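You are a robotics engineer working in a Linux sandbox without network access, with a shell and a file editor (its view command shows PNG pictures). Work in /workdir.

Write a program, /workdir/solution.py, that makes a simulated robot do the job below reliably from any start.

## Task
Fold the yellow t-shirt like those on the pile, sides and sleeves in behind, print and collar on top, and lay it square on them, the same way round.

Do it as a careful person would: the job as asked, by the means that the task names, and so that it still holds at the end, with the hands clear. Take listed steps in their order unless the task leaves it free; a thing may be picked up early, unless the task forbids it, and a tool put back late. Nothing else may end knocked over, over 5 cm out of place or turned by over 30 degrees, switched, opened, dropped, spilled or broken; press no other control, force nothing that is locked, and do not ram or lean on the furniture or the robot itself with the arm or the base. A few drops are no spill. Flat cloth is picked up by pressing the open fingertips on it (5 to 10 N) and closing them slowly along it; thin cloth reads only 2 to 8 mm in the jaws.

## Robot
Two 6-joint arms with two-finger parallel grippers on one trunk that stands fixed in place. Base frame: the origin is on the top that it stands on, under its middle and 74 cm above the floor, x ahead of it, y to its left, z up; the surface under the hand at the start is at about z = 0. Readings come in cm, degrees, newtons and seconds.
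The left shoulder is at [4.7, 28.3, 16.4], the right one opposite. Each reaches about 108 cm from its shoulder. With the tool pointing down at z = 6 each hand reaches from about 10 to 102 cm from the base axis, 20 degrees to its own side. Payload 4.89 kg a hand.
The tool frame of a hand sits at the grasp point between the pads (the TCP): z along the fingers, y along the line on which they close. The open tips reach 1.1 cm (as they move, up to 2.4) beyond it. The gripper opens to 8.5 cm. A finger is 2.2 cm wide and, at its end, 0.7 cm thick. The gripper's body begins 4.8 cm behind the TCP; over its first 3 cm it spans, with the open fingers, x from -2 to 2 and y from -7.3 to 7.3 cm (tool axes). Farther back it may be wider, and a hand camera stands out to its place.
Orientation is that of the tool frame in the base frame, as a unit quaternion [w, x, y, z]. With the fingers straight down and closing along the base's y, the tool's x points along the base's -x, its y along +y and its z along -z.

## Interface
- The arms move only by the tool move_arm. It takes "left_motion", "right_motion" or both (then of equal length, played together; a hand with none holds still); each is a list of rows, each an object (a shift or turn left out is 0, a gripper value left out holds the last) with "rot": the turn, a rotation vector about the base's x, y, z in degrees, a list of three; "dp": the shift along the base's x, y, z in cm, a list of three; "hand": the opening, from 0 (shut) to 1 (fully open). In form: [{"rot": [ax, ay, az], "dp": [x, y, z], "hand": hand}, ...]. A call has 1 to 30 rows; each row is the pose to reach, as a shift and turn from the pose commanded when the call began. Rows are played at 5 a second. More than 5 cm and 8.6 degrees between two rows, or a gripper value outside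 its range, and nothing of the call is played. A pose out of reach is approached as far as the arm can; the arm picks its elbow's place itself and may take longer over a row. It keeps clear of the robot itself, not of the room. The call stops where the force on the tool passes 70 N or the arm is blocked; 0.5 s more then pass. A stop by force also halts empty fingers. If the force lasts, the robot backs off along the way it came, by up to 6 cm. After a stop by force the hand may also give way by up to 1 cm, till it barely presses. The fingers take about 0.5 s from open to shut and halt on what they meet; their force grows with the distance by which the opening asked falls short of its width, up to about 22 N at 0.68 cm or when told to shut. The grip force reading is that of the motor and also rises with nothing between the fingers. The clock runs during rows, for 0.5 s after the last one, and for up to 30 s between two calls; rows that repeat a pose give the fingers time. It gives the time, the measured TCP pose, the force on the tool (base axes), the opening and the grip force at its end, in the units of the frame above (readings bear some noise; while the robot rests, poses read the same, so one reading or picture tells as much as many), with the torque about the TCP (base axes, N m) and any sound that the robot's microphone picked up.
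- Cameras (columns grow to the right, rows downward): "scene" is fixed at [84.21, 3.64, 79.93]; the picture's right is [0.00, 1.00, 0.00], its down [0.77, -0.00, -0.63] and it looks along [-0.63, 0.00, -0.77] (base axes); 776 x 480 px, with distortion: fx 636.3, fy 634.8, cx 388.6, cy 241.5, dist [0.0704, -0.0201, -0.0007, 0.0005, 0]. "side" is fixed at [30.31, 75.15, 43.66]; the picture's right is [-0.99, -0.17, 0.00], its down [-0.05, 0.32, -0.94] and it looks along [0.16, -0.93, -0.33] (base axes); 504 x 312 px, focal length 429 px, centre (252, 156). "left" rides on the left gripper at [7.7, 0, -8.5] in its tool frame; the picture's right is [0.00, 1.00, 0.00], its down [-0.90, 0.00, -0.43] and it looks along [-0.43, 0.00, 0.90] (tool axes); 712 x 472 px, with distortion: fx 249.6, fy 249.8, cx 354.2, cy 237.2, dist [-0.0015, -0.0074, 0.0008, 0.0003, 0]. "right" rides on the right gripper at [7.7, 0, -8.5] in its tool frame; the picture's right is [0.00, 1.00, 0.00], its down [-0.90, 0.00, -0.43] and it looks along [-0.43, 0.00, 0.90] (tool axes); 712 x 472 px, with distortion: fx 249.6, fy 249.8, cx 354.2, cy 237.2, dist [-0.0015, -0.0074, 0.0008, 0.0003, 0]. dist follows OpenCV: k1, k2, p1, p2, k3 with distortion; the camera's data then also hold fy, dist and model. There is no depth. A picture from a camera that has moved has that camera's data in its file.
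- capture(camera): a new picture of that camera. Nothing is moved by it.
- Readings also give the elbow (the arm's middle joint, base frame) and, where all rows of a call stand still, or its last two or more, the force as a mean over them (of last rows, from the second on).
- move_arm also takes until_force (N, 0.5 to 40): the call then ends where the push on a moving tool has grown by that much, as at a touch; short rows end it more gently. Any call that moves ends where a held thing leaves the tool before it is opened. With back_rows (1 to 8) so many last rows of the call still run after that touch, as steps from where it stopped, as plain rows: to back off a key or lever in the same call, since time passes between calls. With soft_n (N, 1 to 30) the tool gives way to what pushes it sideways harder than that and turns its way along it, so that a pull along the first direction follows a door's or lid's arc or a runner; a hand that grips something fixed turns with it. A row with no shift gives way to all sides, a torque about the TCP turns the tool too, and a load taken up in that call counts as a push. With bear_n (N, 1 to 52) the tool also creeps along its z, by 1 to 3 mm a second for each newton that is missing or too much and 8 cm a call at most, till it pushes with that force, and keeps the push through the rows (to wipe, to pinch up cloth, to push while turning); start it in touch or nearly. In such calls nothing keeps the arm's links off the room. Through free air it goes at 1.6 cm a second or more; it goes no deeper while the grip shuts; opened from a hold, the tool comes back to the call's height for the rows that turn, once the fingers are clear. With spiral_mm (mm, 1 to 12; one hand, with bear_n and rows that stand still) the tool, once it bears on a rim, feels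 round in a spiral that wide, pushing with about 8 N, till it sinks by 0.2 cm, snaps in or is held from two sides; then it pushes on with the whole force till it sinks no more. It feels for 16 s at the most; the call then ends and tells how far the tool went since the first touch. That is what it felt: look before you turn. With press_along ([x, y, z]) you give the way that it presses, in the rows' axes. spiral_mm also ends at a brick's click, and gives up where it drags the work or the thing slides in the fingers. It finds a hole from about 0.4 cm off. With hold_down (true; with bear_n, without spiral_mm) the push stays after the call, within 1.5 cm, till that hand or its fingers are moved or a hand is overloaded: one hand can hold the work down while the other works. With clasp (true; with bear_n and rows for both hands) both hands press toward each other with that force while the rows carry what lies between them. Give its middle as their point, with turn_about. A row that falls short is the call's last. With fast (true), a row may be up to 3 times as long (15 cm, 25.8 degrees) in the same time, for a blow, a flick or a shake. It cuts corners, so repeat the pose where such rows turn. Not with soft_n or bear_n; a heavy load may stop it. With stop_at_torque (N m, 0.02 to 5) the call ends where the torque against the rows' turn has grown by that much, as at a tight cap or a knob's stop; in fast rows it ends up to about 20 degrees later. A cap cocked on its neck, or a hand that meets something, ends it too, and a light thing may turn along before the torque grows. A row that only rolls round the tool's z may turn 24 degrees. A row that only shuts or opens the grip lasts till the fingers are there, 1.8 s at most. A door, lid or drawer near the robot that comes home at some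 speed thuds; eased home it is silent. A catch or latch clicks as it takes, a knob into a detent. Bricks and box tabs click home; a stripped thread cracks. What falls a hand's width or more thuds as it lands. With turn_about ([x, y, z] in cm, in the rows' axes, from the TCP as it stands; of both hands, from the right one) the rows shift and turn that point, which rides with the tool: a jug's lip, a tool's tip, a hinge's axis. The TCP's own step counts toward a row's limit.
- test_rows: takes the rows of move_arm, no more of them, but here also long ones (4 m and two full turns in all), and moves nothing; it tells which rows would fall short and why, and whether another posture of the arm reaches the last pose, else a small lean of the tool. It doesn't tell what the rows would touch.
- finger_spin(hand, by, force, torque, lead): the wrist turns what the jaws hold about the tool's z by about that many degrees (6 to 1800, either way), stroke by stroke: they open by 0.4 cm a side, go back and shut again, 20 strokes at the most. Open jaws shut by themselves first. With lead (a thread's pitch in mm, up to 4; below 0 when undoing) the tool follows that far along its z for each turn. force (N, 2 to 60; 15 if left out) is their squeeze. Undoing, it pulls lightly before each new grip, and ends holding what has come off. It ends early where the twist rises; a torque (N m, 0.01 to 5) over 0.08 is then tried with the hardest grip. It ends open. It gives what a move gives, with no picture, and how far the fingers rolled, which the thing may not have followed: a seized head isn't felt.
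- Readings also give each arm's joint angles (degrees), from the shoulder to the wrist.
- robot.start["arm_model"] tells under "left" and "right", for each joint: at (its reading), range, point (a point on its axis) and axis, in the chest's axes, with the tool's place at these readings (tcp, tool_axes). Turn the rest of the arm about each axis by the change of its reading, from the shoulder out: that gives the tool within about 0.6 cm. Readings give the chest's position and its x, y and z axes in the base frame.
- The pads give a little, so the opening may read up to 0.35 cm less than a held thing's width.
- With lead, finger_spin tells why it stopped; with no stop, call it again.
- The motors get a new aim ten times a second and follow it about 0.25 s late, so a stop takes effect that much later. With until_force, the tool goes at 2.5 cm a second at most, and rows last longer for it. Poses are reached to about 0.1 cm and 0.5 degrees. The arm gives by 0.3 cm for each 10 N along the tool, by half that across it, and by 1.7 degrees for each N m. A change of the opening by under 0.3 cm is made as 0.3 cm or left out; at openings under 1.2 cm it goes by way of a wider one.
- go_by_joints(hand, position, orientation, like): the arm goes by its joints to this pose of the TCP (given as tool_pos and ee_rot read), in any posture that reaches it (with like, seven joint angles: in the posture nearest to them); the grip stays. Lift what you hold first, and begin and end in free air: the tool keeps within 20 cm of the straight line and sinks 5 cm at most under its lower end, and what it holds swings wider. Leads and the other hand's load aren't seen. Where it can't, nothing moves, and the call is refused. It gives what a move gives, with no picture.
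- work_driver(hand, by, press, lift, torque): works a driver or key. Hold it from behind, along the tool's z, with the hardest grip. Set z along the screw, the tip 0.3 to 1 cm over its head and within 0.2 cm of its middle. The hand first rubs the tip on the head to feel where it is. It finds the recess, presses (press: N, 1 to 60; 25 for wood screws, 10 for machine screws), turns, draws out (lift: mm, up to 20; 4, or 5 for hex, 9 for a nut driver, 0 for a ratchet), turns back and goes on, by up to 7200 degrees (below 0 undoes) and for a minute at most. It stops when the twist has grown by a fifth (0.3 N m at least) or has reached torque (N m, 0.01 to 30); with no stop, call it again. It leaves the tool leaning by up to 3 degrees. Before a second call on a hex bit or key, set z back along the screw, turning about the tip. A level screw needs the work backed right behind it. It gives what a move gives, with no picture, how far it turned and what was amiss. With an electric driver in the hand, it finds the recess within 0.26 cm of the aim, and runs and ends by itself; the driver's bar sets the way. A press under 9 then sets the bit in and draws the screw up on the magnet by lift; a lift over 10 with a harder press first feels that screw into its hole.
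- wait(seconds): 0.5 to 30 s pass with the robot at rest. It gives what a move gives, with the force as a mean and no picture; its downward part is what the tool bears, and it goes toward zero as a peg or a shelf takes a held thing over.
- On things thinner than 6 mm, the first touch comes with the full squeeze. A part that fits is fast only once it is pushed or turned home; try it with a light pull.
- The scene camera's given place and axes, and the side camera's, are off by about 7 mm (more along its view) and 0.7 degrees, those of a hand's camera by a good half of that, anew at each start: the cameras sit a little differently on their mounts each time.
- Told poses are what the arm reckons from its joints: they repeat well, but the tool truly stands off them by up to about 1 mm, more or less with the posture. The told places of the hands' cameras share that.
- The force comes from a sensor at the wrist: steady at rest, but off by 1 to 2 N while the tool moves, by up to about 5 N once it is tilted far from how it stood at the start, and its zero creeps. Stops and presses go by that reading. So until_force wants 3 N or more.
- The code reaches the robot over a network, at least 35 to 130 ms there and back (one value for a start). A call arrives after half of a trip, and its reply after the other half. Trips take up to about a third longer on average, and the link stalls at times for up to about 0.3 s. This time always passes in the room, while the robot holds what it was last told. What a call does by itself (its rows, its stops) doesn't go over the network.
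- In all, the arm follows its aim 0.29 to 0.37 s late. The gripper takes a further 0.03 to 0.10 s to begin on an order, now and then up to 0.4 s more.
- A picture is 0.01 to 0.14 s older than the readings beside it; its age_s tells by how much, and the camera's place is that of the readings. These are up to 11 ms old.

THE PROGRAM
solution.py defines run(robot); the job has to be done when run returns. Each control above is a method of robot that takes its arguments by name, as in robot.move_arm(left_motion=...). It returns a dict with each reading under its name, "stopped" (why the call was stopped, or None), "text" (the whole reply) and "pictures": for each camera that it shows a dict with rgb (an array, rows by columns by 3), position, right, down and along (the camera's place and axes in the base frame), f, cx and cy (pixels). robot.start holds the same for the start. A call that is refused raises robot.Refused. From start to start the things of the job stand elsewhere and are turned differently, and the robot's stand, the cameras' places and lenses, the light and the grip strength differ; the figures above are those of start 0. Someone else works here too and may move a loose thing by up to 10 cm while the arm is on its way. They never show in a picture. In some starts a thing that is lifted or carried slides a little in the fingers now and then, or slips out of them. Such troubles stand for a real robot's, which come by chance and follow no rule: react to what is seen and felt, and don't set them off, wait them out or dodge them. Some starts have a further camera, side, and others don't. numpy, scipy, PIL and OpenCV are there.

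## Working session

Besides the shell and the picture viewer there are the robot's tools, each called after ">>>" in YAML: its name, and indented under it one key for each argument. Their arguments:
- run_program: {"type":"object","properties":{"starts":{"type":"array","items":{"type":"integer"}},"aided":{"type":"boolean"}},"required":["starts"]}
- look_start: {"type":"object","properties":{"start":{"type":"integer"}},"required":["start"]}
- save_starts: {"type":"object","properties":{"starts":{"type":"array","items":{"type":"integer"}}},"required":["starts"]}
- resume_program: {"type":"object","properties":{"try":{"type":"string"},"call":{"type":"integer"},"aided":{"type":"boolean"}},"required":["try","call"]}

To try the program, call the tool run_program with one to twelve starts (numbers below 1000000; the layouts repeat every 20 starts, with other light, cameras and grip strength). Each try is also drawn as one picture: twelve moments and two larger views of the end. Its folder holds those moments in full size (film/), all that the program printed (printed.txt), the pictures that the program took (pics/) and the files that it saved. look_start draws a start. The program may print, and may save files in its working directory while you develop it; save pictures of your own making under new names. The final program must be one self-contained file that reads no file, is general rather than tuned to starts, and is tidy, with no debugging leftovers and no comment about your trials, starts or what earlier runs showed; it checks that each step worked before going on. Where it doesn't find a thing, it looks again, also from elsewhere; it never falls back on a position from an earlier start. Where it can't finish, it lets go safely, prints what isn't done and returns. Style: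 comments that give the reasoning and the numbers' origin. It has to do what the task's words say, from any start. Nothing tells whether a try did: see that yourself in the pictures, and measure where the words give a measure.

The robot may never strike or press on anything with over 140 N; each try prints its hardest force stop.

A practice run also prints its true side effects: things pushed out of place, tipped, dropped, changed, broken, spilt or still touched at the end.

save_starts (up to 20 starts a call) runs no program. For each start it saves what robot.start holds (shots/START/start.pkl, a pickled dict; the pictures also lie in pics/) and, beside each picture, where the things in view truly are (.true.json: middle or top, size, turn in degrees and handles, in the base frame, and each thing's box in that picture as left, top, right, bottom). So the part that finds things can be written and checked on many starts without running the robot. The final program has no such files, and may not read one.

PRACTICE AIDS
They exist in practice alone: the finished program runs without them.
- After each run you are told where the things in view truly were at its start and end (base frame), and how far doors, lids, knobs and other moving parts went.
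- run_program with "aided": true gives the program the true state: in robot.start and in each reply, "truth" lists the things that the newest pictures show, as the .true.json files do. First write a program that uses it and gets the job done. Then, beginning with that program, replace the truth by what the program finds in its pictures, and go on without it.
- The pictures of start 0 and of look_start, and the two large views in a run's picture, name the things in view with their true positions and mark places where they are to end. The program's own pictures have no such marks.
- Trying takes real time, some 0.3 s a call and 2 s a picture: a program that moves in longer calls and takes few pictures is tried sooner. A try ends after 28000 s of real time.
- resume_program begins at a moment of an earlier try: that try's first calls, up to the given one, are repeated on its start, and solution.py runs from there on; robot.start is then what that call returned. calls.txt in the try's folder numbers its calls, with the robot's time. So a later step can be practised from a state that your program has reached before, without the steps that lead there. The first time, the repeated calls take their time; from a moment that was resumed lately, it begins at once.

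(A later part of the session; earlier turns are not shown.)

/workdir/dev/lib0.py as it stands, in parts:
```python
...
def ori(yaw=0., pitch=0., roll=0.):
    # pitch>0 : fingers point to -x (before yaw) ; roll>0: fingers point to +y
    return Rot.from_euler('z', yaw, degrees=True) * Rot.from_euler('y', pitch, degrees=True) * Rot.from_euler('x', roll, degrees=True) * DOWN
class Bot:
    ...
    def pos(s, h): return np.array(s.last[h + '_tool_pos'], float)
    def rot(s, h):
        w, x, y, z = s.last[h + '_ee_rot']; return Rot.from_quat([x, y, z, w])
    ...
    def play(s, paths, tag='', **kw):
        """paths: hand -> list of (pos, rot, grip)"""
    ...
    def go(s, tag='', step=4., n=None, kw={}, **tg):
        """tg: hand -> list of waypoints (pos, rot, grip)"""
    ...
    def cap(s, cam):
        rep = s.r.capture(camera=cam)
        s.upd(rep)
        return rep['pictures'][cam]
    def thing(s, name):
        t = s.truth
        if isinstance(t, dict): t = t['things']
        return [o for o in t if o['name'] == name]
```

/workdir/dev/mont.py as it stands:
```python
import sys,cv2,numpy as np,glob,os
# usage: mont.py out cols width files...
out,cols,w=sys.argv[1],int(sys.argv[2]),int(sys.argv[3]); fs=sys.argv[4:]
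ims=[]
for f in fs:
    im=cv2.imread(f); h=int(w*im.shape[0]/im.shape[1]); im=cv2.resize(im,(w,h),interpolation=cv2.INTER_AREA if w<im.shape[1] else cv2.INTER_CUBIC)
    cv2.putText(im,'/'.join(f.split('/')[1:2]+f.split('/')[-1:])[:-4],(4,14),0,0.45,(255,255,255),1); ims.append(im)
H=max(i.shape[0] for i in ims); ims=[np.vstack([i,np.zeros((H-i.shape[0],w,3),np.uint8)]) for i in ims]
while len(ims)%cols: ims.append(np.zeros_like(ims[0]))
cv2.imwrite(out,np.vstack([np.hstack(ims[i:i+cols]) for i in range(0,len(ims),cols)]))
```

View /workdir/pics/m.png

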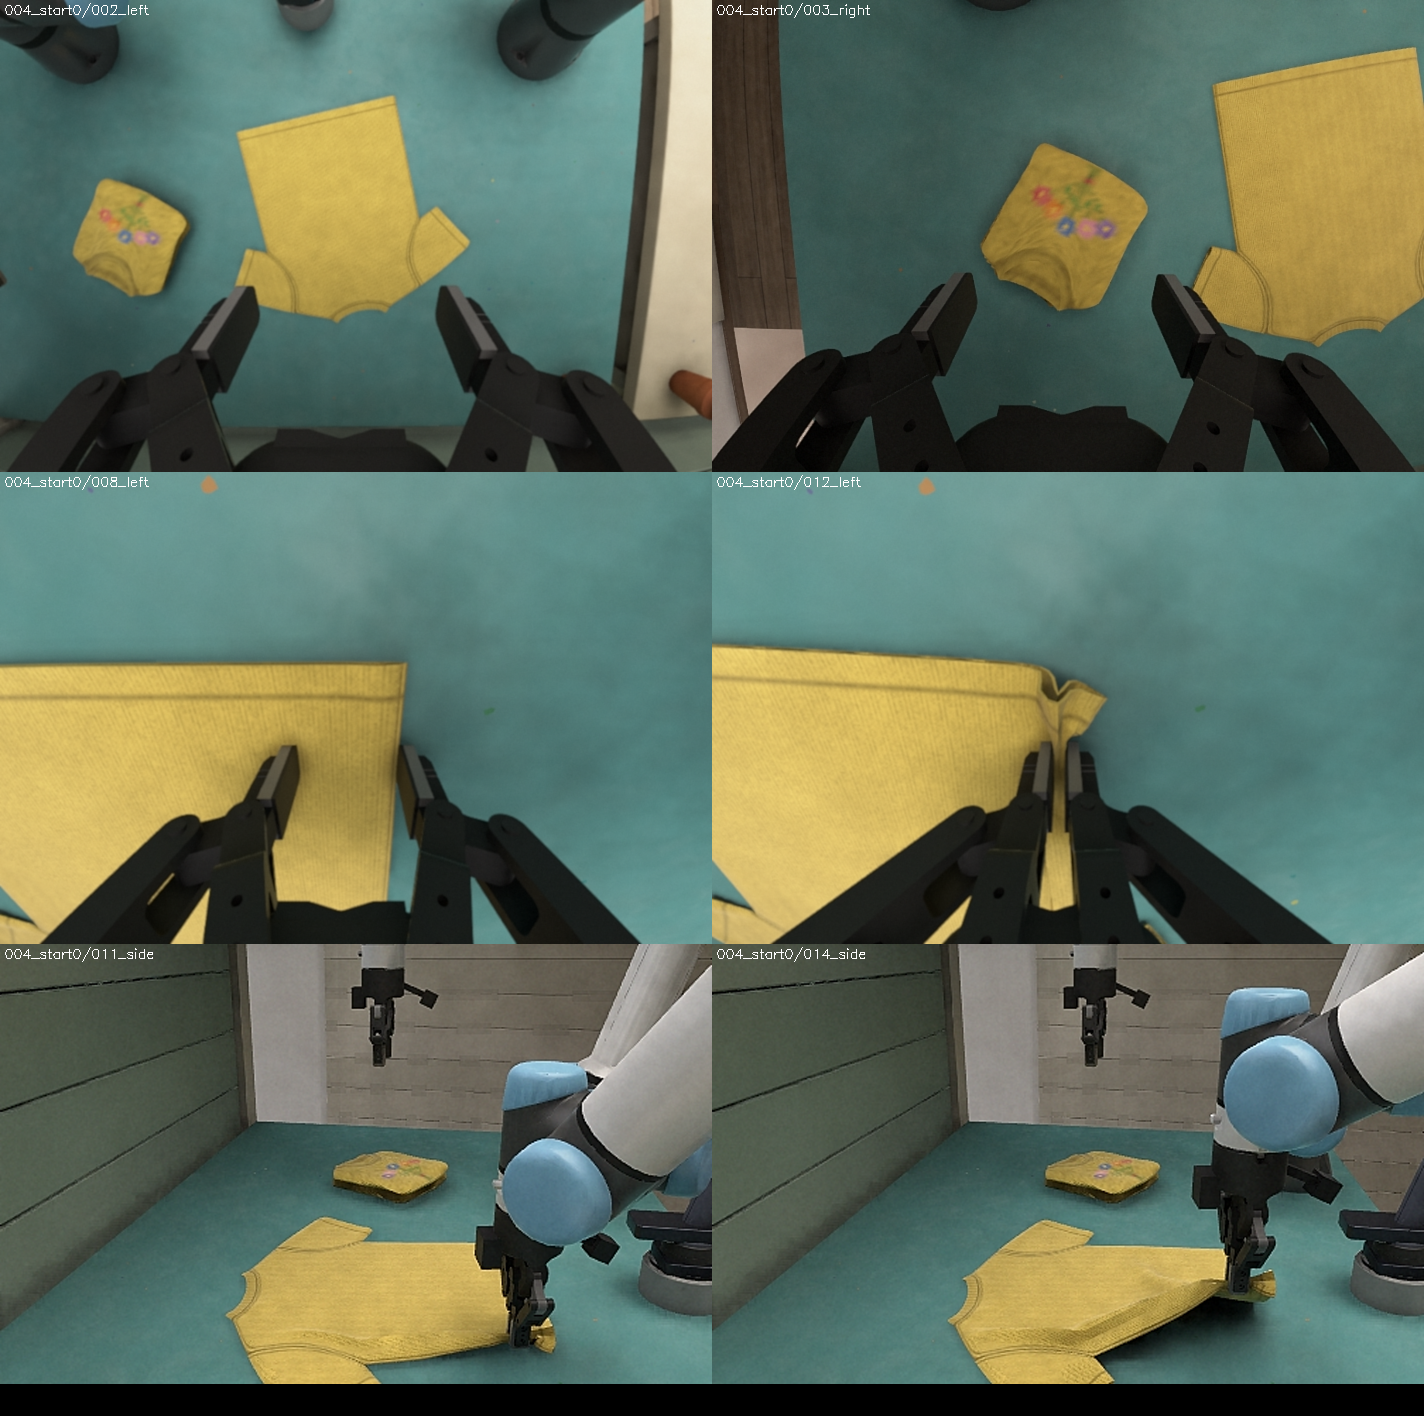

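```bash
cd /workdir; cat > dev/vis.py <<'EOF'
import numpy as np, cv2, json
def load(f):
    c=json.load(open(f[:-4]+'.json')); c['rgb']=cv2.imread(f)[:,:,::-1].copy(); return c
def project(c,P):
    d=np.asarray(P,float)-np.array(c['position']); z=d@np.array(c['along']); x=d@np.array(c['right'])/z; y=d@np.array(c['down'])/z
    k1,k2,p1,p2,k3=c.get('dist',[0]*5); r2=x*x+y*y; s=1+k1*r2+k2*r2*r2+k3*r2**3
    xd=x*s+2*p1*x*y+p2*(r2+2*x*x); yd=y*s+p1*(r2+2*y*y)+2*p2*x*y
    bad=(z<=0)|(r2>3.2)
    return np.where(bad,-1e4,c['f']*xd+c['cx']), np.where(bad,-1e4,c.get('fy',c['f'])*yd+c['cy'])
def ortho(c,o,yaw,ur,vr,z=0.3,res=15,grid=True):
    # picture: u up, v to the left (as seen from above)
    u=np.array([np.cos(np.radians(yaw)),np.sin(np.radians(yaw))]); v=np.array([-u[1],u[0]])
    U,V=np.meshgrid(np.arange(ur[1],ur[0],-1/res),np.arange(vr[1],vr[0],-1/res),indexing='ij')
    P=np.dstack([o[0]+U*u[0]+V*v[0],o[1]+U*u[1]+V*v[1],np.full_like(U,z)])
    x,y=project(c,P); im=cv2.remap(c['rgb'],x.astype('f4'),y.astype('f4'),cv2.INTER_CUBIC)
    if grid:
        ov=im.copy()
        for a in range(int(np.ceil(ur[0]/5))*5,int(ur[1])+1,5):
            r=int((ur[1]-a)*res); cv2.line(ov,(0,r),(im.shape[1],r),(255,255,255),1); cv2.putText(im,str(a),(0,r-2),0,0.4,(255,255,255),1);cv2.putText(ov,str(a),(0,r-2),0,0.4,(255,255,255),1)
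        for a in range(int(np.ceil(vr[0]/5))*5,int(vr[1])+1,5):
            r=int((vr[1]-a)*res); cv2.line(ov,(r,0),(r,im.shape[0]),(255,255,255),1); cv2.putText(im,str(a),(r+2,12),0,0.4,(255,255,255),1);cv2.putText(ov,str(a),(r+2,12),0,0.4,(255,255,255),1)
        im=cv2.addWeighted(im,0.7,ov,0.3,0)
    return im
def save(f,im): cv2.imwrite(f,np.ascontiguousarray(im[:,:,::-1]))
EOF
python3 -c "
import sys; sys.path.insert(0,'dev')
from vis import *
a=ortho(load('runs/004_start0/pics/002_left.png'),[19.55,1.3],12.45,(-3,45),(-30,30),res=15)
b=ortho(load('runs/004_start0/pics/003_right.png'),[42.8,-33.2],-28,(-14.4,14.4),(-14,14),z=3.7,res=25)
save('pics/m.png',np.hstack([a[:720],b[:720]]))
"
```

```text
(no output)
```

View /workdir/pics/m.png

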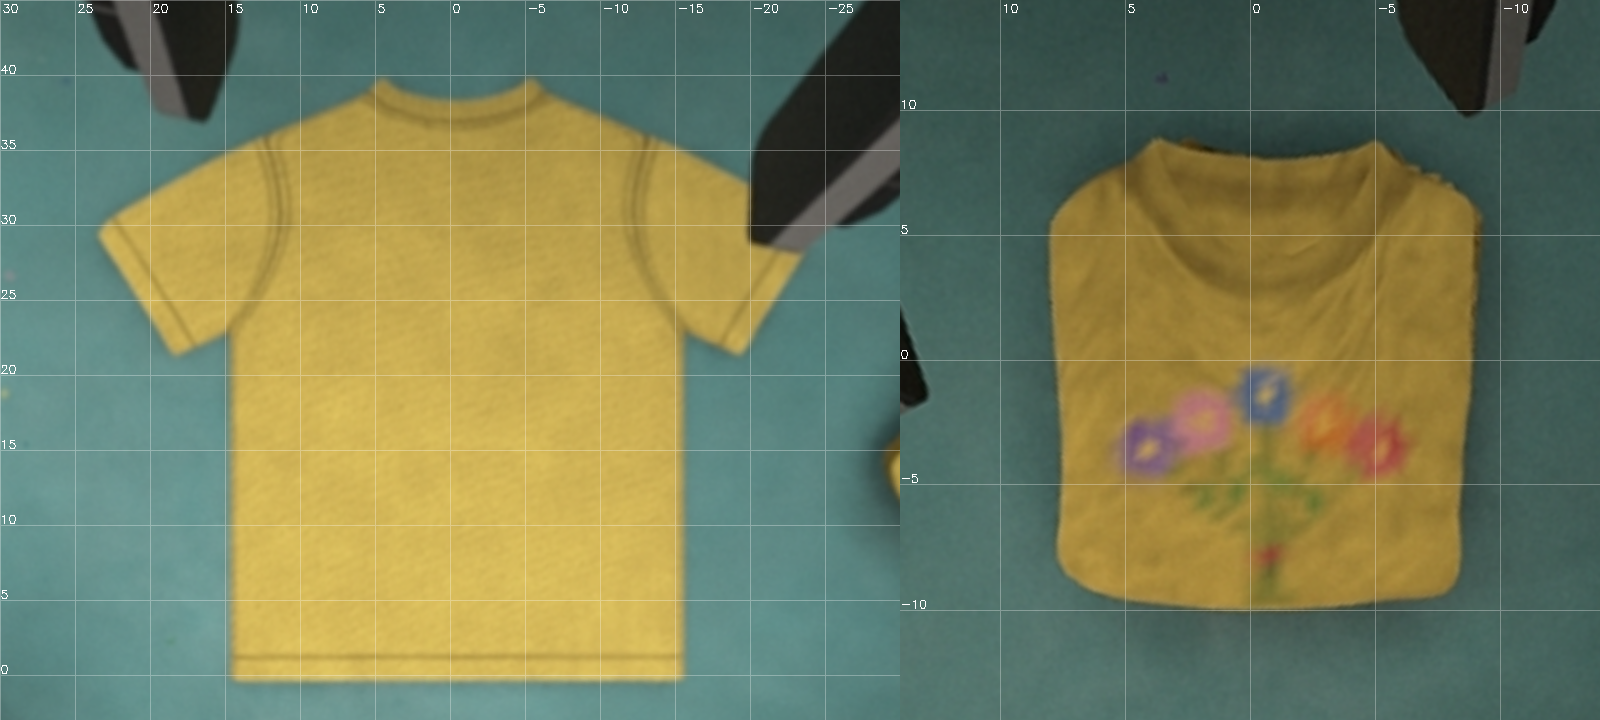

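```bash
cd /workdir; cat >> dev/lib0.py <<'EOF'
class Frame:
    def __init__(s, o, yaw):
        s.o = np.array(o[:2], float); s.yaw = yaw
        s.u = np.array([np.cos(np.radians(yaw)), np.sin(np.radians(yaw))]); s.v = np.array([-s.u[1], s.u[0]])
    def __call__(s, a, b, z): return np.r_[s.o + a * s.u + b * s.v, z]
    def inv(s, p): d = np.array(p[:2]) - s.o; return np.array([d @ s.u, d @ s.v, p[2]])
def shirt_frame(b):
    sh = b.thing('yellow t-shirt')[0]
    c = np.array(sh['own_corners'])[:, :2]
    hem = (c[0] + c[1]) / 2; u = np.array(sh['neck'][:2]) - hem
    return Frame(hem, np.degrees(np.arctan2(u[1], u[0])))
def report(b, F, tag=''):
    sh = b.thing('yellow t-shirt')[0]
    print('   TRUTH', tag, 'own', *[F.inv(c) for c in sh['own_corners']], 'neck', F.inv(sh['neck']), 'top', sh['top_z'], 'open', sh['lies_open'])
def pinch(b, grips, w=3.0, force=7, keep=1.0, n=8):
    """grips: hand -> (centre xy, rot, inward unit xy). The inner finger stays if keep=1."""
    b.go('over', **{h: [(np.r_[c[:2], 7], r, w / 8.52), (np.r_[c[:2], 3.0], r, w / 8.52)] for h, (c, r, d) in grips.items()})
    b.play({h: [(np.r_[c[:2], 2.55], r, None)] * 4 for h, (c, r, d) in grips.items()}, 'bear', bear_n=force)
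    paths = {}
    for h, (c, r, d) in grips.items():
        p = b.pos(h)
        paths[h] = [(p + np.r_[d, 0] * keep * (w - 0.5) / 2 * min(1, i / n), b.rot(h), max(0, w / 8.52 * (1 - i / n))) for i in range(1, n + 3)]
    b.play(paths, 'pinch', bear_n=force)
EOF
cat > dev/e2.py <<'EOF'
def side_fold(b, F, sg, V):
    near, far = ('left', 'right') if sg > 0 else ('right', 'left')
    w = V['w']; vf = 9.0
    # sleeve end normal
    ang = 31.0
    ns = np.array([-np.sin(np.radians(ang)), sg * np.cos(np.radians(ang))])
    e = np.array([28.3, sg * 22.6])
    cs = e - ns * V['inset']; ch = np.array([2.5, sg * (15.05 - V['inset'])])
    syaw = sg * ang
    b.go('to', **{near: (F(*cs, 14), ori(F.yaw + syaw), w / 8.52), far: (F(*ch, 14), ori(F.yaw), w / 8.52)})
    pinch(b, {near: (F(*cs, 0), ori(F.yaw + syaw), -(ns[0] * F.u + ns[1] * F.v)), far: (F(*ch, 0), ori(F.yaw), -sg * F.v)}, w=w, keep=V['keep'])
    b.cap(near); b.cap(far); report(b, F, 'pinched')
    g = {h: F.inv(b.pos(h)) for h in (near, far)}
    N = 16
    paths = {near: [], far: []}
    for i in range(1, N + 1):
        t = i / N; th = np.pi * t
        for h in paths:
            rad = abs(g[h][1]) - vf
            v = vf + rad * np.cos(th); z = 2.6 + rad * np.sin(th) * V['h'] + 1.0 * t
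            y = F.yaw + (syaw * (1 - 2 * t) if h == near else 0)
            paths[h].append((F(g[h][0], sg * v, z), ori(y, 0, sg * V['tilt'] * t), 0))
    b.play({h: p[:8] for h, p in paths.items()}, 'arc1'); b.cap('side'); b.cap('scene')
    b.play({h: p[8:] for h, p in paths.items()}, 'arc2'); b.cap('side'); b.cap('scene'); report(b, F, 'laid')
    b.go('open', n=4, **{h: (None, None, 0.3) for h in paths})
    b.go('up', step=2, **{h: (b.pos(h) + np.r_[-sg * F.v * 2, 8], None, None) for h in paths})
    b.go('away', left=(F(20, 8, 30), ori(F.yaw, 20), 1), right=(F(25, -25, 30), ori(F.yaw, 0), 1))
    b.cap('left'); b.cap('side'); report(b, F, 'done')
def run(robot):
    b = Bot(robot); F = shirt_frame(b); t0 = time.time()
    key = b.thing('yellow t-shirt')[0]['centre'][0]
    V = {39.6: dict(w=3.5, inset=0.9, keep=1.0, h=0.8, tilt=0), 37.3: dict(w=3.0, inset=2.0, keep=1.0, h=0.8, tilt=0), 36.2: dict(w=3.5, inset=0.9, keep=0.0, h=0.8, tilt=25)}[key]
    print(V, F.o, F.yaw)
    side_fold(b, F, 1, V); print(time.time() - t0)
    side_fold(b, F, -1, V); print(time.time() - t0)
EOF
cat dev/lib0.py dev/e2.py > solution.py
```

```text
(no output)
```

>>> run_program:
  starts: [0,1,15]
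  aided: true

```text
start 0: the program ran to its end; ended at 40 s after 34 calls; force stops 0; side effects: none; picture: runs/005_start0/film.png
truly, at the start (base frame, cm): yellow t-shirt middle [39.6, 5.7, 0.2], its own corners (two of the hem, then the upper outer ends) [[22.8, -13.4, 0.2], [16.3, 16.0, 0.3], [44.5, 30.4, 0.3], [54.4, -14.6, 0.3]], the middle of its top edge [57.2, 9.6, 0.2], 100% lying open; folded yellow t-shirt middle [42.8, -33.2, 3.0], turned -118.0 degrees; folded yellow t-shirt middle [42.5, -34.0, 1.0], turned -121.0 degrees; silk primula pot middle [74.0, 52.8, 6.5], turned -90.0 degrees
truly, at the end (base frame, cm): yellow t-shirt middle [39.3, 5.2, 0.8], its own corners (two of the hem, then the upper outer ends) [[20.5, -5.0, 0.7], [19.1, 4.5, 1.1], [50.3, 4.8, 1.4], [47.2, 11.1, 1.8]], the middle of its top edge [56.8, 9.4, 0.2], 55% lying open; folded yellow t-shirt middle [42.8, -33.2, 3.0], turned -118.0 degrees; folded yellow t-shirt middle [42.5, -34.0, 1.0], turned -121.0 degrees
. ] w0.32 g5.6 | r [20.1  10.48  5.82] F[ 0.   0.4 -0.5] w0.27 g6.5
[14.2] arc2 stop=None | l [49.06  5.22  3.65] F[0.1 0.  0.5] w0.32 g4.9 | r [20.76  6.92  3.59] F[-0.1  0.5  0.1] w0.27 g6.8
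   TRUTH laid own [ -0.35 -14.36   0.2 ] [0.75 5.98 1.3 ] [30.61 -3.06  1.5 ] [ 30.33 -22.46   0.3 ] neck [38.27  0.57  0.2 ] top 2.5 open 0.79
[15.9] open stop=None | l [49.05  5.23  3.64] F[ 0.   0.3 -0.1] w2.57 g0.0 | r [20.75  6.92  3.58] F[-0.1  0.3 -0.2] w2.6 g0.1
[17.6] up stop=None | l [49.51  3.3  11.57] F[ 0.1  0.  -0.1] w2.57 g0.1 | r [21.24  5.   11.57] F[-0.4  0.  -0.9] w2.6 g0.0
[20.5] away stop=None | l [37.36 13.41 30.03] F[-0.3 -0.3  0.3] w8.52 g0.1 | r [ 49.32 -17.73  30.03] F[-0.2  0.3 -0.4] w8.52 g0.1
   TRUTH done own [ -0.35 -14.36   0.2 ] [0.26 3.73 1.2 ] [30.12 -2.95  2.4 ] [ 30.31 -22.55   0.2 ] neck [38.27  0.57  0.2 ] top 3.0 open 0.79
88.74928617477417
[23.2] to stop=None | l [ 25.01 -11.99  14.01] F[-0.3  0.2  0.2] w3.49 g0.0 | r [ 52.38 -13.79  13.98] F[-0.2  0.   0.1] w3.52 g0.0
[24.5] over stop=None | l [ 25.06 -11.96   3.04] F[-0.2  0.5 -0.2] w3.49 g0.1 | r [ 52.3  -13.83   3.06] F[-0.2 -0.2  0.1] w3.52 g0.0
[26.1] bear stop=None | l [ 25.09 -12.     2.51] F[-0.9  1.3  7.8] w3.52 g1.7 | r [ 52.39 -13.75   2.48] F[-0.3  0.   7.6] w3.55 g1.0
[28.8] pinch stop=None | l [ 24.74 -10.62   2.62] F[ 0.7 -1.8  7.6] w0.0 g0.0 | r [ 52.89 -12.42   2.62] F[-1.  -2.4  7.5] w0.32 g21.8
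   TRUTH pinched own [ -0.1  -14.62   0.2 ] [0.15 3.24 1.1 ] [29.97 -3.64  2.4 ] [ 30.16 -20.88   0.5 ] neck [38.12 -0.11  0.2 ] top 3.0 open 0.77
[31.2] arc1 stop=None | l [23.9  -6.88  5.74] F[-0.3 -0.4 -0.1] w0.0 g0.1 | r [50.37 -1.08 12.1 ] F[-0.4 -0.5 -0.7] w0.32 g21.5
[33.7] arc2 stop=None | l [23.15 -3.25  3.67] F[-0.2  0.1  0.5] w0.0 g0.1 | r [47.93 10.21  3.68] F[-0.5  0.1  1.4] w0.32 g22.0
   TRUTH laid own [-0.43 -6.36  0.6 ] [0.25 3.22 1.1 ] [30.87 -2.81  1.6 ] [30.1   2.99  1.5 ] neck [38.12 -0.11  0.2 ] top 3.7 open 0.54
[35.8] open stop=None | l [23.14 -3.26  3.66] F[-0.3  0.2  0.2] w2.57 g0.0 | r [47.92 10.2   3.59] F[-0.5  0.   0.3] w2.57 g0.0
[37.5] up stop=None | l [22.71 -1.29 11.62] F[ 0.4  0.  -0.4] w2.57 g0.2 | r [47.47 12.15 11.59] F[-0.1 -0.1 -0.3] w2.57 g0.1
[40.0] away stop=None | l [37.34 13.4  29.98] F[-0.5 -0.2 -0.1] w8.52 g0.2 | r [ 49.29 -17.79  29.93] F[-0.3  0.2 -0.4] w8.52 g0.1
   TRUTH done own [-0.43 -6.36  0.7 ] [0.25 3.22 1.1 ] [30.78 -3.2   1.4 ] [29.11  3.62  1.8 ] neck [38.12 -0.11  0.2 ] top 4.3 open 0.55
156.37158370018005

start 1: the program crashed; ended at 4 s after 3 calls; force stops 0; side effects: none; picture: runs/005_start1/film.png
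truly, at the start (base frame, cm): yellow t-shirt middle [37.3, 14.2, 0.2], its own corners (two of the hem, then the upper outer ends) [[17.0, -1.1, 0.2], [16.6, 29.0, 0.3], [47.1, 37.3, 0.3], [47.7, -8.7, 0.3]], the middle of its top edge [55.3, 14.4, 0.2], 100% lying open; silk primula pot middle [74.0, 62.8, 6.5], turned -90.0 degrees; folded yellow t-shirt middle [46.0, -28.3, 3.0], turned -96.0 degrees; folded yellow t-shirt middle [46.5, -29.0, 1.0], turned -98.0 degrees
truly, at the end (base frame, cm): yellow t-shirt middle [37.3, 14.2, 0.2], its own corners (two of the hem, then the upper outer ends) [[17.0, -1.1, 0.2], [16.6, 29.0, 0.3], [47.1, 37.3, 0.3], [47.7, -8.7, 0.3]], the middle of its top edge [55.3, 14.4, 0.2], 100% lying open; silk primula pot middle [74.0, 62.8, 6.5], turned -90.0 degrees
{'w': 3.0, 'inset': 2.0, 'keep': 1.0, 'h': 0.8, 'tilt': 0} [16.8  13.95] 0.6696604349006183
[3.1] to stop=None | l [46.95 35.89 15.36] F[-0.5  0.5  0.2] w3.44 g0.0 | r [23.42 23.23 15.82] F[ 1.5  0.  -0.3] w3.44 g0.1
[4.0] over stop=None | l [46.8  35.78 13.96] F[-0.3  0.1  1.2] w3.44 g0.0 | r [23.44 23.23 15.73] F[1.  0.1 0. ] w3.44 g0.1
Traceback (most recent call last):
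  File "solution.py", line 124, in run
    side_fold(b, F, 1, V); print(time.time() - t0)
    ~~~~~~~~~^^^^^^^^^^^^
  File "solution.py", line 101, in side_fold
    pinch(b, {near: (F(*cs, 0), ori(F.yaw + syaw), -(ns[0] * F.u + ns[1] * F.v)), far: (F(*ch, 0), ori(F.yaw), -sg * F.v)}, w=w, keep=V['keep'])
    ~~~~~^^^^^^^^^^^^^^^^^^^^^^^^^^^^^^^^^^^^^^^^^^^^^^^^^^^^^^^^^^^^^^^^^^^^^^^^^^^^^^^^^^^^^^^^^^^^^^^^^^^^^^^^^^^^^^^^^^^^^^^^^^^^^^^^^^^^^^^
  File "solution.py", line 85, in pinch
    b.play({h: [(np.r_[c[:2], 2.55], r, None)] * 4 for h, (c, r, d) in grips.items()}, 'bear', bear_n=force)
    ~~~~~~^^^^^^^^^^^^^^^^^^^^^^^^^^^^^^^^^^^^^^^^^^^^^^^^^^^^^^^^^^^^^^^^^^^^^^^^^^^^^^^^^^^^^^^^^^^^^^^^^^
  File "solution.py", line 34, in play
    s.upd(s.r.move_arm(**args, **kw))
          ~~~~~~~~~~~~^^^^^^^^^^^^^^
Refused: row 1 steps farther than a row can; nothing moved

start 15: the program ran to its end; ended at 56 s after 34 calls; force stops 0; side effects: none; picture: runs/005_start15/film.png
truly, at the start (base frame, cm): yellow t-shirt middle [36.2, -1.4, 0.2], its own corners (two of the hem, then the upper outer ends) [[15.9, -16.7, 0.2], [15.5, 13.4, 0.3], [46.0, 21.7, 0.3], [46.6, -24.3, 0.3]], the middle of its top edge [54.2, -1.2, 0.2], 100% lying open; silk primula pot middle [74.0, 52.8, 6.5], turned -90.0 degrees; folded yellow t-shirt middle [49.0, -37.8, 3.0], turned -102.0 degrees; folded yellow t-shirt middle [49.3, -38.6, 1.0], turned -105.0 degrees
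truly, at the end (base frame, cm): yellow t-shirt middle [35.1, -2.6, 0.7], its own corners (two of the hem, then the upper outer ends) [[14.8, -9.9, 0.9], [15.9, 1.0, 1.7], [43.7, -7.6, 1.1], [44.5, 1.1, 1.8]], the middle of its top edge [53.2, -1.3, 0.2], 54% lying open; folded yellow t-shirt middle [49.0, -37.8, 3.0], turned -102.0 degrees; folded yellow t-shirt middle [49.3, -38.6, 1.0], turned -105.0 degrees
] w0.37 g5.9 | r [18.1   7.44  6.89] F[ 0.4  0.5 -0.5] w0.37 g3.4
[20.2] arc2 stop=None | l [44.6  -5.14  3.62] F[0.2 0.5 0.4] w0.37 g5.5 | r [18.2   2.23  3.65] F[-0.1  0.5 -0.1] w0.31 g4.0
   TRUTH laid own [ -0.66 -13.34   0.2 ] [0.56 5.24 1.6 ] [30.06 -3.5   1.7 ] [ 29.95 -21.6    0.2 ] neck [37.92  1.41  0.2 ] top 3.1 open 0.76
[22.1] open stop=None | l [44.59 -5.14  3.63] F[0.2 0.3 0.3] w2.58 g0.0 | r [18.19  2.24  3.64] F[-0.2  0.5  0.2] w2.55 g0.1
[23.8] up stop=None | l [44.61 -7.11 11.58] F[ 0.  -0.3 -0.9] w2.58 g0.0 | r [18.22  0.28 11.65] F[-0.3  1.1 -0.9] w2.55 g0.1
[26.6] away stop=None | l [35.62  6.57 30.01] F[ 0.  -0.7 -0.5] w8.53 g0.1 | r [ 41.   -26.39  29.98] F[-0.1  0.1 -0.1] w8.53 g0.1
   TRUTH done own [ -0.66 -13.34   0.2 ] [0.65 4.54 1.7 ] [28.44 -5.08  1.1 ] [ 29.95 -21.6    0.2 ] neck [37.92  1.41  0.2 ] top 2.6 open 0.76
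118.15828037261963
[29.2] to stop=None | l [ 18.36 -15.78  14.03] F[-0.1 -0.3  0. ] w3.43 g0.0 | r [ 44.74 -23.12  14.01] F[ 0.2 -0.1  0.1] w3.57 g0.0
[30.5] over stop=None | l [ 18.41 -15.74   2.99] F[ 0.5  0.  -0.5] w3.43 g0.1 | r [ 44.72 -23.12   3.05] F[ 0.2 -0.3  0.1] w3.57 g0.1
[32.1] bear stop=None | l [ 18.38 -15.83   2.45] F[1.  1.4 7.6] w3.54 g1.2 | r [ 44.77 -23.11   2.46] F[-1.9  1.3  9.6] w3.64 g1.2
[40.4] pinch stop=None | l [ 18.38 -15.82   2.56] F[-0.6  1.5  7.1] w0.0 g18.8 | r [ 44.77 -23.15   2.61] F[-0.4  1.8  7.9] w0.17 g22.4
   TRUTH pinched own [ -0.58 -15.14   0.2 ] [0.23 2.65 1.7 ] [27.93 -6.48  1.1 ] [ 28.75 -21.69   0.1 ] neck [37.5  -0.09  0.2 ] top 2.3 open 0.75
[42.8] arc1 stop=None | l [ 18.32 -10.64   6.97] F[ 0.1 -1.2 -0.4] w0.0 g17.7 | r [ 44.53 -10.29  13.08] F[ 0.  -0.8 -0.2] w0.17 g22.8
[45.2] arc2 stop=None | l [18.24 -5.33  3.61] F[-0.4 -0.3 -0.3] w0.0 g18.6 | r [44.46  2.49  3.64] F[-0.6 -1.2 -0.5] w0.17 g23.1
   TRUTH laid own [-0.9  -8.24  0.7 ] [0.23 2.65 1.7 ] [27.93 -6.28  1.2 ] [29.33  2.21  0.9 ] neck [37.5  -0.09  0.2 ] top 3.2 open 0.54
[51.9] open stop=None | l [18.22 -5.37  3.62] F[-0.4 -0.9 -0.5] w2.58 g0.0 | r [44.44  2.47  3.62] F[-0.4 -1.3 -0.2] w2.55 g0.0
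[53.6] up stop=None | l [18.2  -3.38 11.6 ] F[-0.1 -0.1 -0.7] w2.58 g0.0 | r [44.43  4.48 11.65] F[-0.2 -1.5 -1.8] w2.55 g0.1
[56.3] away stop=None | l [35.66  6.57 30.03] F[-0.2 -1.2  0. ] w8.53 g0.0 | r [ 40.93 -26.31  29.97] F[0.1 0.4 0. ] w8.47 g0.0
   TRUTH done own [-1.   -8.24  0.9 ] [0.23 2.65 1.7 ] [27.93 -6.28  1.1 ] [28.83  2.41  1.8 ] neck [37.5  -0.09  0.2 ] top 3.2 open 0.54
216.6795678138733
```

```bash
cd /workdir; ls runs
```

```text
002_start4
003_start6
004_start0
005_start0
005_start1
005_start15
```

```bash
cd /workdir; ls runs/005_start0/pics/*.png | xargs -n1 basename | tr '\n' ' '; for s in 0 15; do head -14 runs/005_start$s/printed.txt; done; R=runs/005_start0/pics; python3 dev/mont.py pics/m.png 4 480 $(ls $R/*.png | grep -v 000_)
```

```text
000_left.png 000_right.png 000_scene.png 000_side.png 006_left.png 007_right.png 010_side.png 011_scene.png 013_side.png 014_scene.png 019_left.png 020_side.png 026_right.png 027_left.png 030_side.png 031_scene.png 033_side.png 034_scene.png 039_left.png 040_side.png {'w': 3.5, 'inset': 0.9, 'keep': 1.0, 'h': 0.8, 'tilt': 0} [19.55  1.3 ] 12.432092460714925
[3.6] to stop=None | l [42.91 28.8  13.96] F[0.  0.4 0.1] w3.52 g0.0 | r [18.89 15.64 13.96] F[-0.4 -0.1 -0.1] w3.52 g0.1
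[4.9] over stop=None | l [42.95 28.79  3.11] F[ 0.2  0.2 -0.1] w3.49 g0.0 | r [19.03 15.66  3.06] F[-0.2  0.1  0. ] w3.49 g0.1
[6.5] bear stop=None | l [43.01 28.82  2.44] F[-0.7 -0.9  8.7] w3.6 g1.6 | r [18.97 15.74  2.53] F[-1.  -1.6  7.7] w3.55 g2.3
[9.2] pinch stop=None | l [44.02 27.75  2.63] F[-0.5  2.7  7.7] w0.32 g6.1 | r [19.22 14.31  2.62] F[0.1 1.7 6.3] w0.27 g6.8
   TRUTH pinched own [ -0.35 -14.36   0.2 ] [ 0.64 13.37  0.3 ] [30.39 21.05  0.5 ] [ 30.31 -22.55   0.3 ] neck [38.25  0.48  0.2 ] top 1.6 open 1.0
[11.8] arc1 stop=None | l [46.39 16.41 12.04] F[-0.1  0.1  0. ] w0.32 g5.6 | r [20.1  10.48  5.82] F[ 0.   0.4 -0.5] w0.27 g6.5
[14.2] arc2 stop=None | l [49.06  5.22  3.65] F[0.1 0.  0.5] w0.32 g4.9 | r [20.76  6.92  3.59] F[-0.1  0.5  0.1] w0.27 g6.8
   TRUTH laid own [ -0.35 -14.36   0.2 ] [0.75 5.98 1.3 ] [30.61 -3.06  1.5 ] [ 30.33 -22.46   0.3 ] neck [38.27  0.57  0.2 ] top 2.5 open 0.79
[15.9] open stop=None | l [49.05  5.23  3.64] F[ 0.   0.3 -0.1] w2.57 g0.0 | r [20.75  6.92  3.58] F[-0.1  0.3 -0.2] w2.6 g0.1
[17.6] up stop=None | l [49.51  3.3  11.57] F[ 0.1  0.  -0.1] w2.57 g0.1 | r [21.24  5.   11.57] F[-0.4  0.  -0.9] w2.6 g0.0
[20.5] away stop=None | l [37.36 13.41 30.03] F[-0.3 -0.3  0.3] w8.52 g0.1 | r [ 49.32 -17.73  30.03] F[-0.2  0.3 -0.4] w8.52 g0.1
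   TRUTH done own [ -0.35 -14.36   0.2 ] [0.26 3.73 1.2 ] [30.12 -2.95  2.4 ] [ 30.31 -22.55   0.2 ] neck [38.27  0.57  0.2 ] top 3.0 open 0.79
88.74928617477417
{'w': 3.5, 'inset': 0.9, 'keep': 0.0, 'h': 0.8, 'tilt': 25} [15.7  -1.65] 0.669660434900616
[3.5] to stop=None | l [44.17 20.51 14.01] F[0.5 0.  0.2] w3.47 g0.1 | r [17.94 12.56 14.01] F[ 0.3 -0.6  0. ] w3.57 g0.0
[4.8] over stop=None | l [44.25 20.47  3.01] F[ 0.  -0.2 -0.1] w3.47 g0.0 | r [18.1  12.49  3.01] F[-0.2  0.1  0.2] w3.57 g0.1
[6.4] bear stop=None | l [44.27 20.48  2.45] F[-1.1 -1.   8.6] w3.54 g0.4 | r [18.1  12.53  2.51] F[-1.4 -1.5  8.2] w3.6 g2.1
[15.3] pinch stop=None | l [44.27 20.48  2.59] F[0.4 0.  7.6] w0.41 g7.5 | r [18.09 12.48  2.63] F[-0.4 -1.5  7. ] w0.41 g4.6
   TRUTH pinched own [ -0.66 -13.34   0.2 ] [ 0.57 14.64  0.2 ] [29.66 22.3   0.5 ] [ 29.95 -21.6    0.2 ] neck [37.92  1.41  0.2 ] top 1.6 open 1.0
[17.7] arc1 stop=None | l [44.29  7.78 13.06] F[ 0.   0.2 -0.5] w0.37 g5.9 | r [18.1   7.44  6.89] F[ 0.4  0.5 -0.5] w0.37 g3.4
[20.2] arc2 stop=None | l [44.6  -5.14  3.62] F[0.2 0.5 0.4] w0.37 g5.5 | r [18.2   2.23  3.65] F[-0.1  0.5 -0.1] w0.31 g4.0
   TRUTH laid own [ -0.66 -13.34   0.2 ] [0.56 5.24 1.6 ] [30.06 -3.5   1.7 ] [ 29.95 -21.6    0.2 ] neck [37.92  1.41  0.2 ] top 3.1 open 0.76
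[22.1] open stop=None | l [44.59 -5.14  3.63] F[0.2 0.3 0.3] w2.58 g0.0 | r [18.19  2.24  3.64] F[-0.2  0.5  0.2] w2.55 g0.1
[23.8] up stop=None | l [44.61 -7.11 11.58] F[ 0.  -0.3 -0.9] w2.58 g0.0 | r [18.22  0.28 11.65] F[-0.3  1.1 -0.9] w2.55 g0.1
[26.6] away stop=None | l [35.62  6.57 30.01] F[ 0.  -0.7 -0.5] w8.53 g0.1 | r [ 41.   -26.39  29.98] F[-0.1  0.1 -0.1] w8.53 g0.1
   TRUTH done own [ -0.66 -13.34   0.2 ] [0.65 4.54 1.7 ] [28.44 -5.08  1.1 ] [ 29.95 -21.6    0.2 ] neck [37.92  1.41  0.2 ] top 2.6 open 0.76
118.15828037261963
```

View /workdir/pics/m.png

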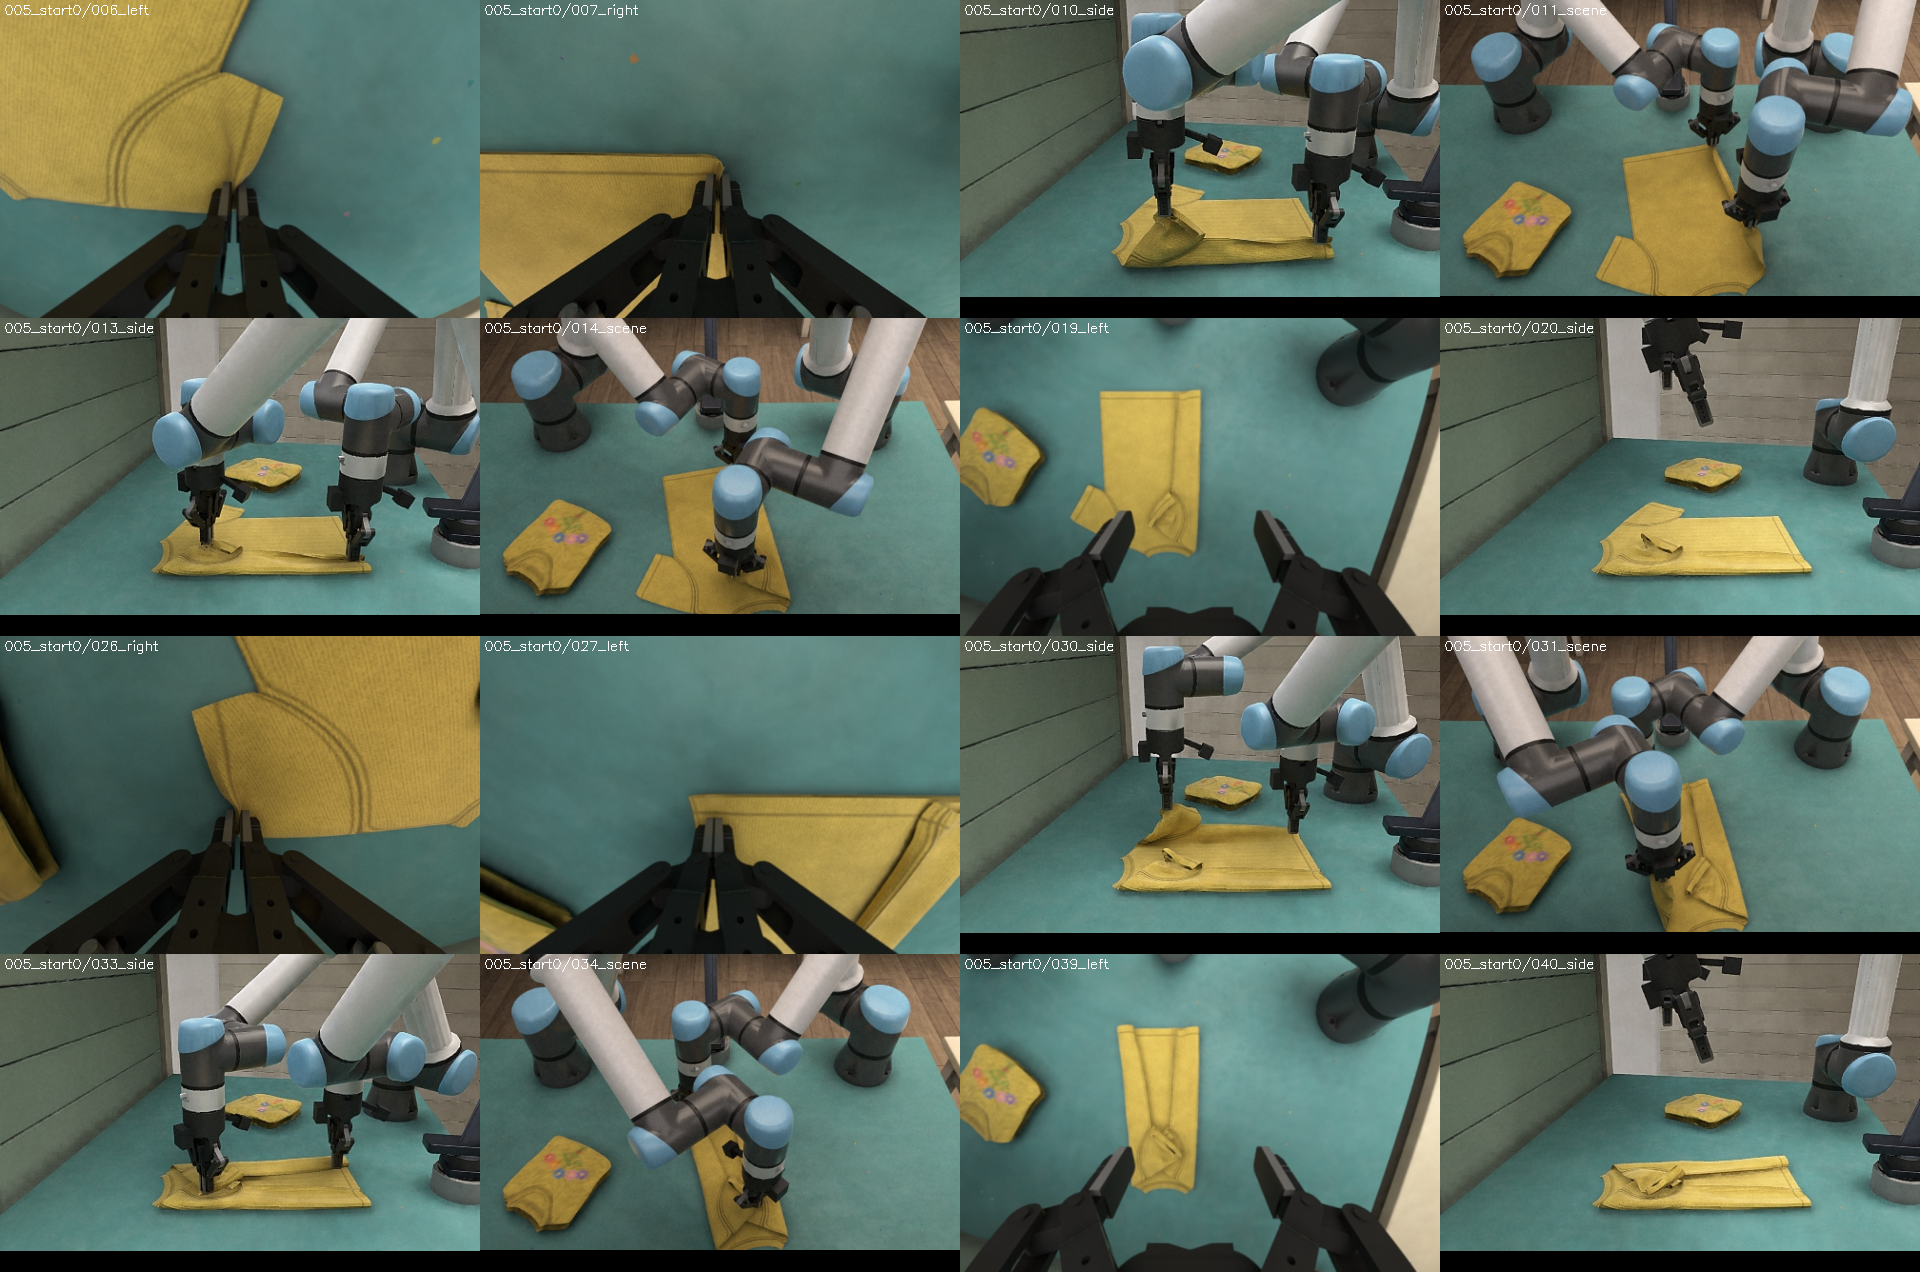

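```bash
cd /workdir; python3 -c "
import sys; sys.path.insert(0,'dev')
from vis import *
ims=[]
for r,o,y in (('005_start0',[19.55,1.3],12.43),('005_start15',[15.7,-1.65],0.67)):
    for n in ('019','039'):
        ims.append(ortho(load(f'runs/{r}/pics/{n}_left.png'),o,y,(-3,43),(-15,15),z=1,res=15))
save('pics/m.png',np.hstack(ims))
"; R=runs/005_start15/pics; python3 dev/mont.py pics/m2.png 3 600 $R/006_left.png $R/007_right.png $R/013_side.png $R/026_right.png $R/027_left.png $R/040_side.png
```

```text
[ WARN:0@0.014] global loadsave.cpp:275 findDecoder imread_('runs/005_start15/pics/006_left.png'): can't open/read file: check file path/integrity
Traceback (most recent call last):
  File "/workdir/dev/mont.py", line 6, in <module>
    im=cv2.imread(f); h=int(w*im.shape[0]/im.shape[1]); im=cv2.resize(im,(w,h),interpolation=cv2.INTER_AREA if w<im.shape[1] else cv2.INTER_CUBIC)
                              ^^^^^^^^
AttributeError: 'NoneType' object has no attribute 'shape'
```

View /workdir/pics/m.png

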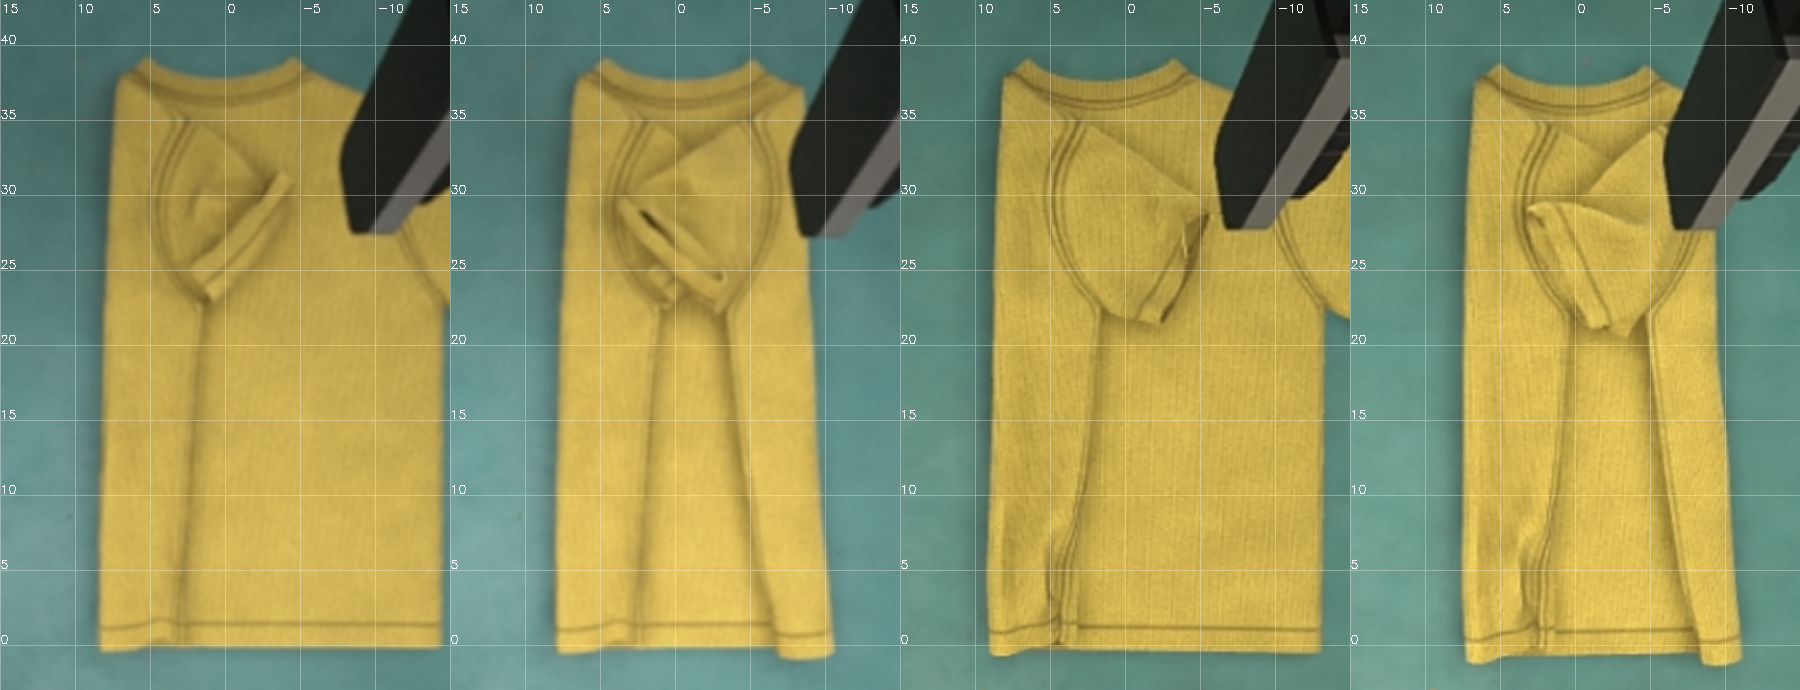

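View /workdir/pics/m2.png

```text
The path /workdir/pics/m2.png does not exist. Please provide a valid path.
```

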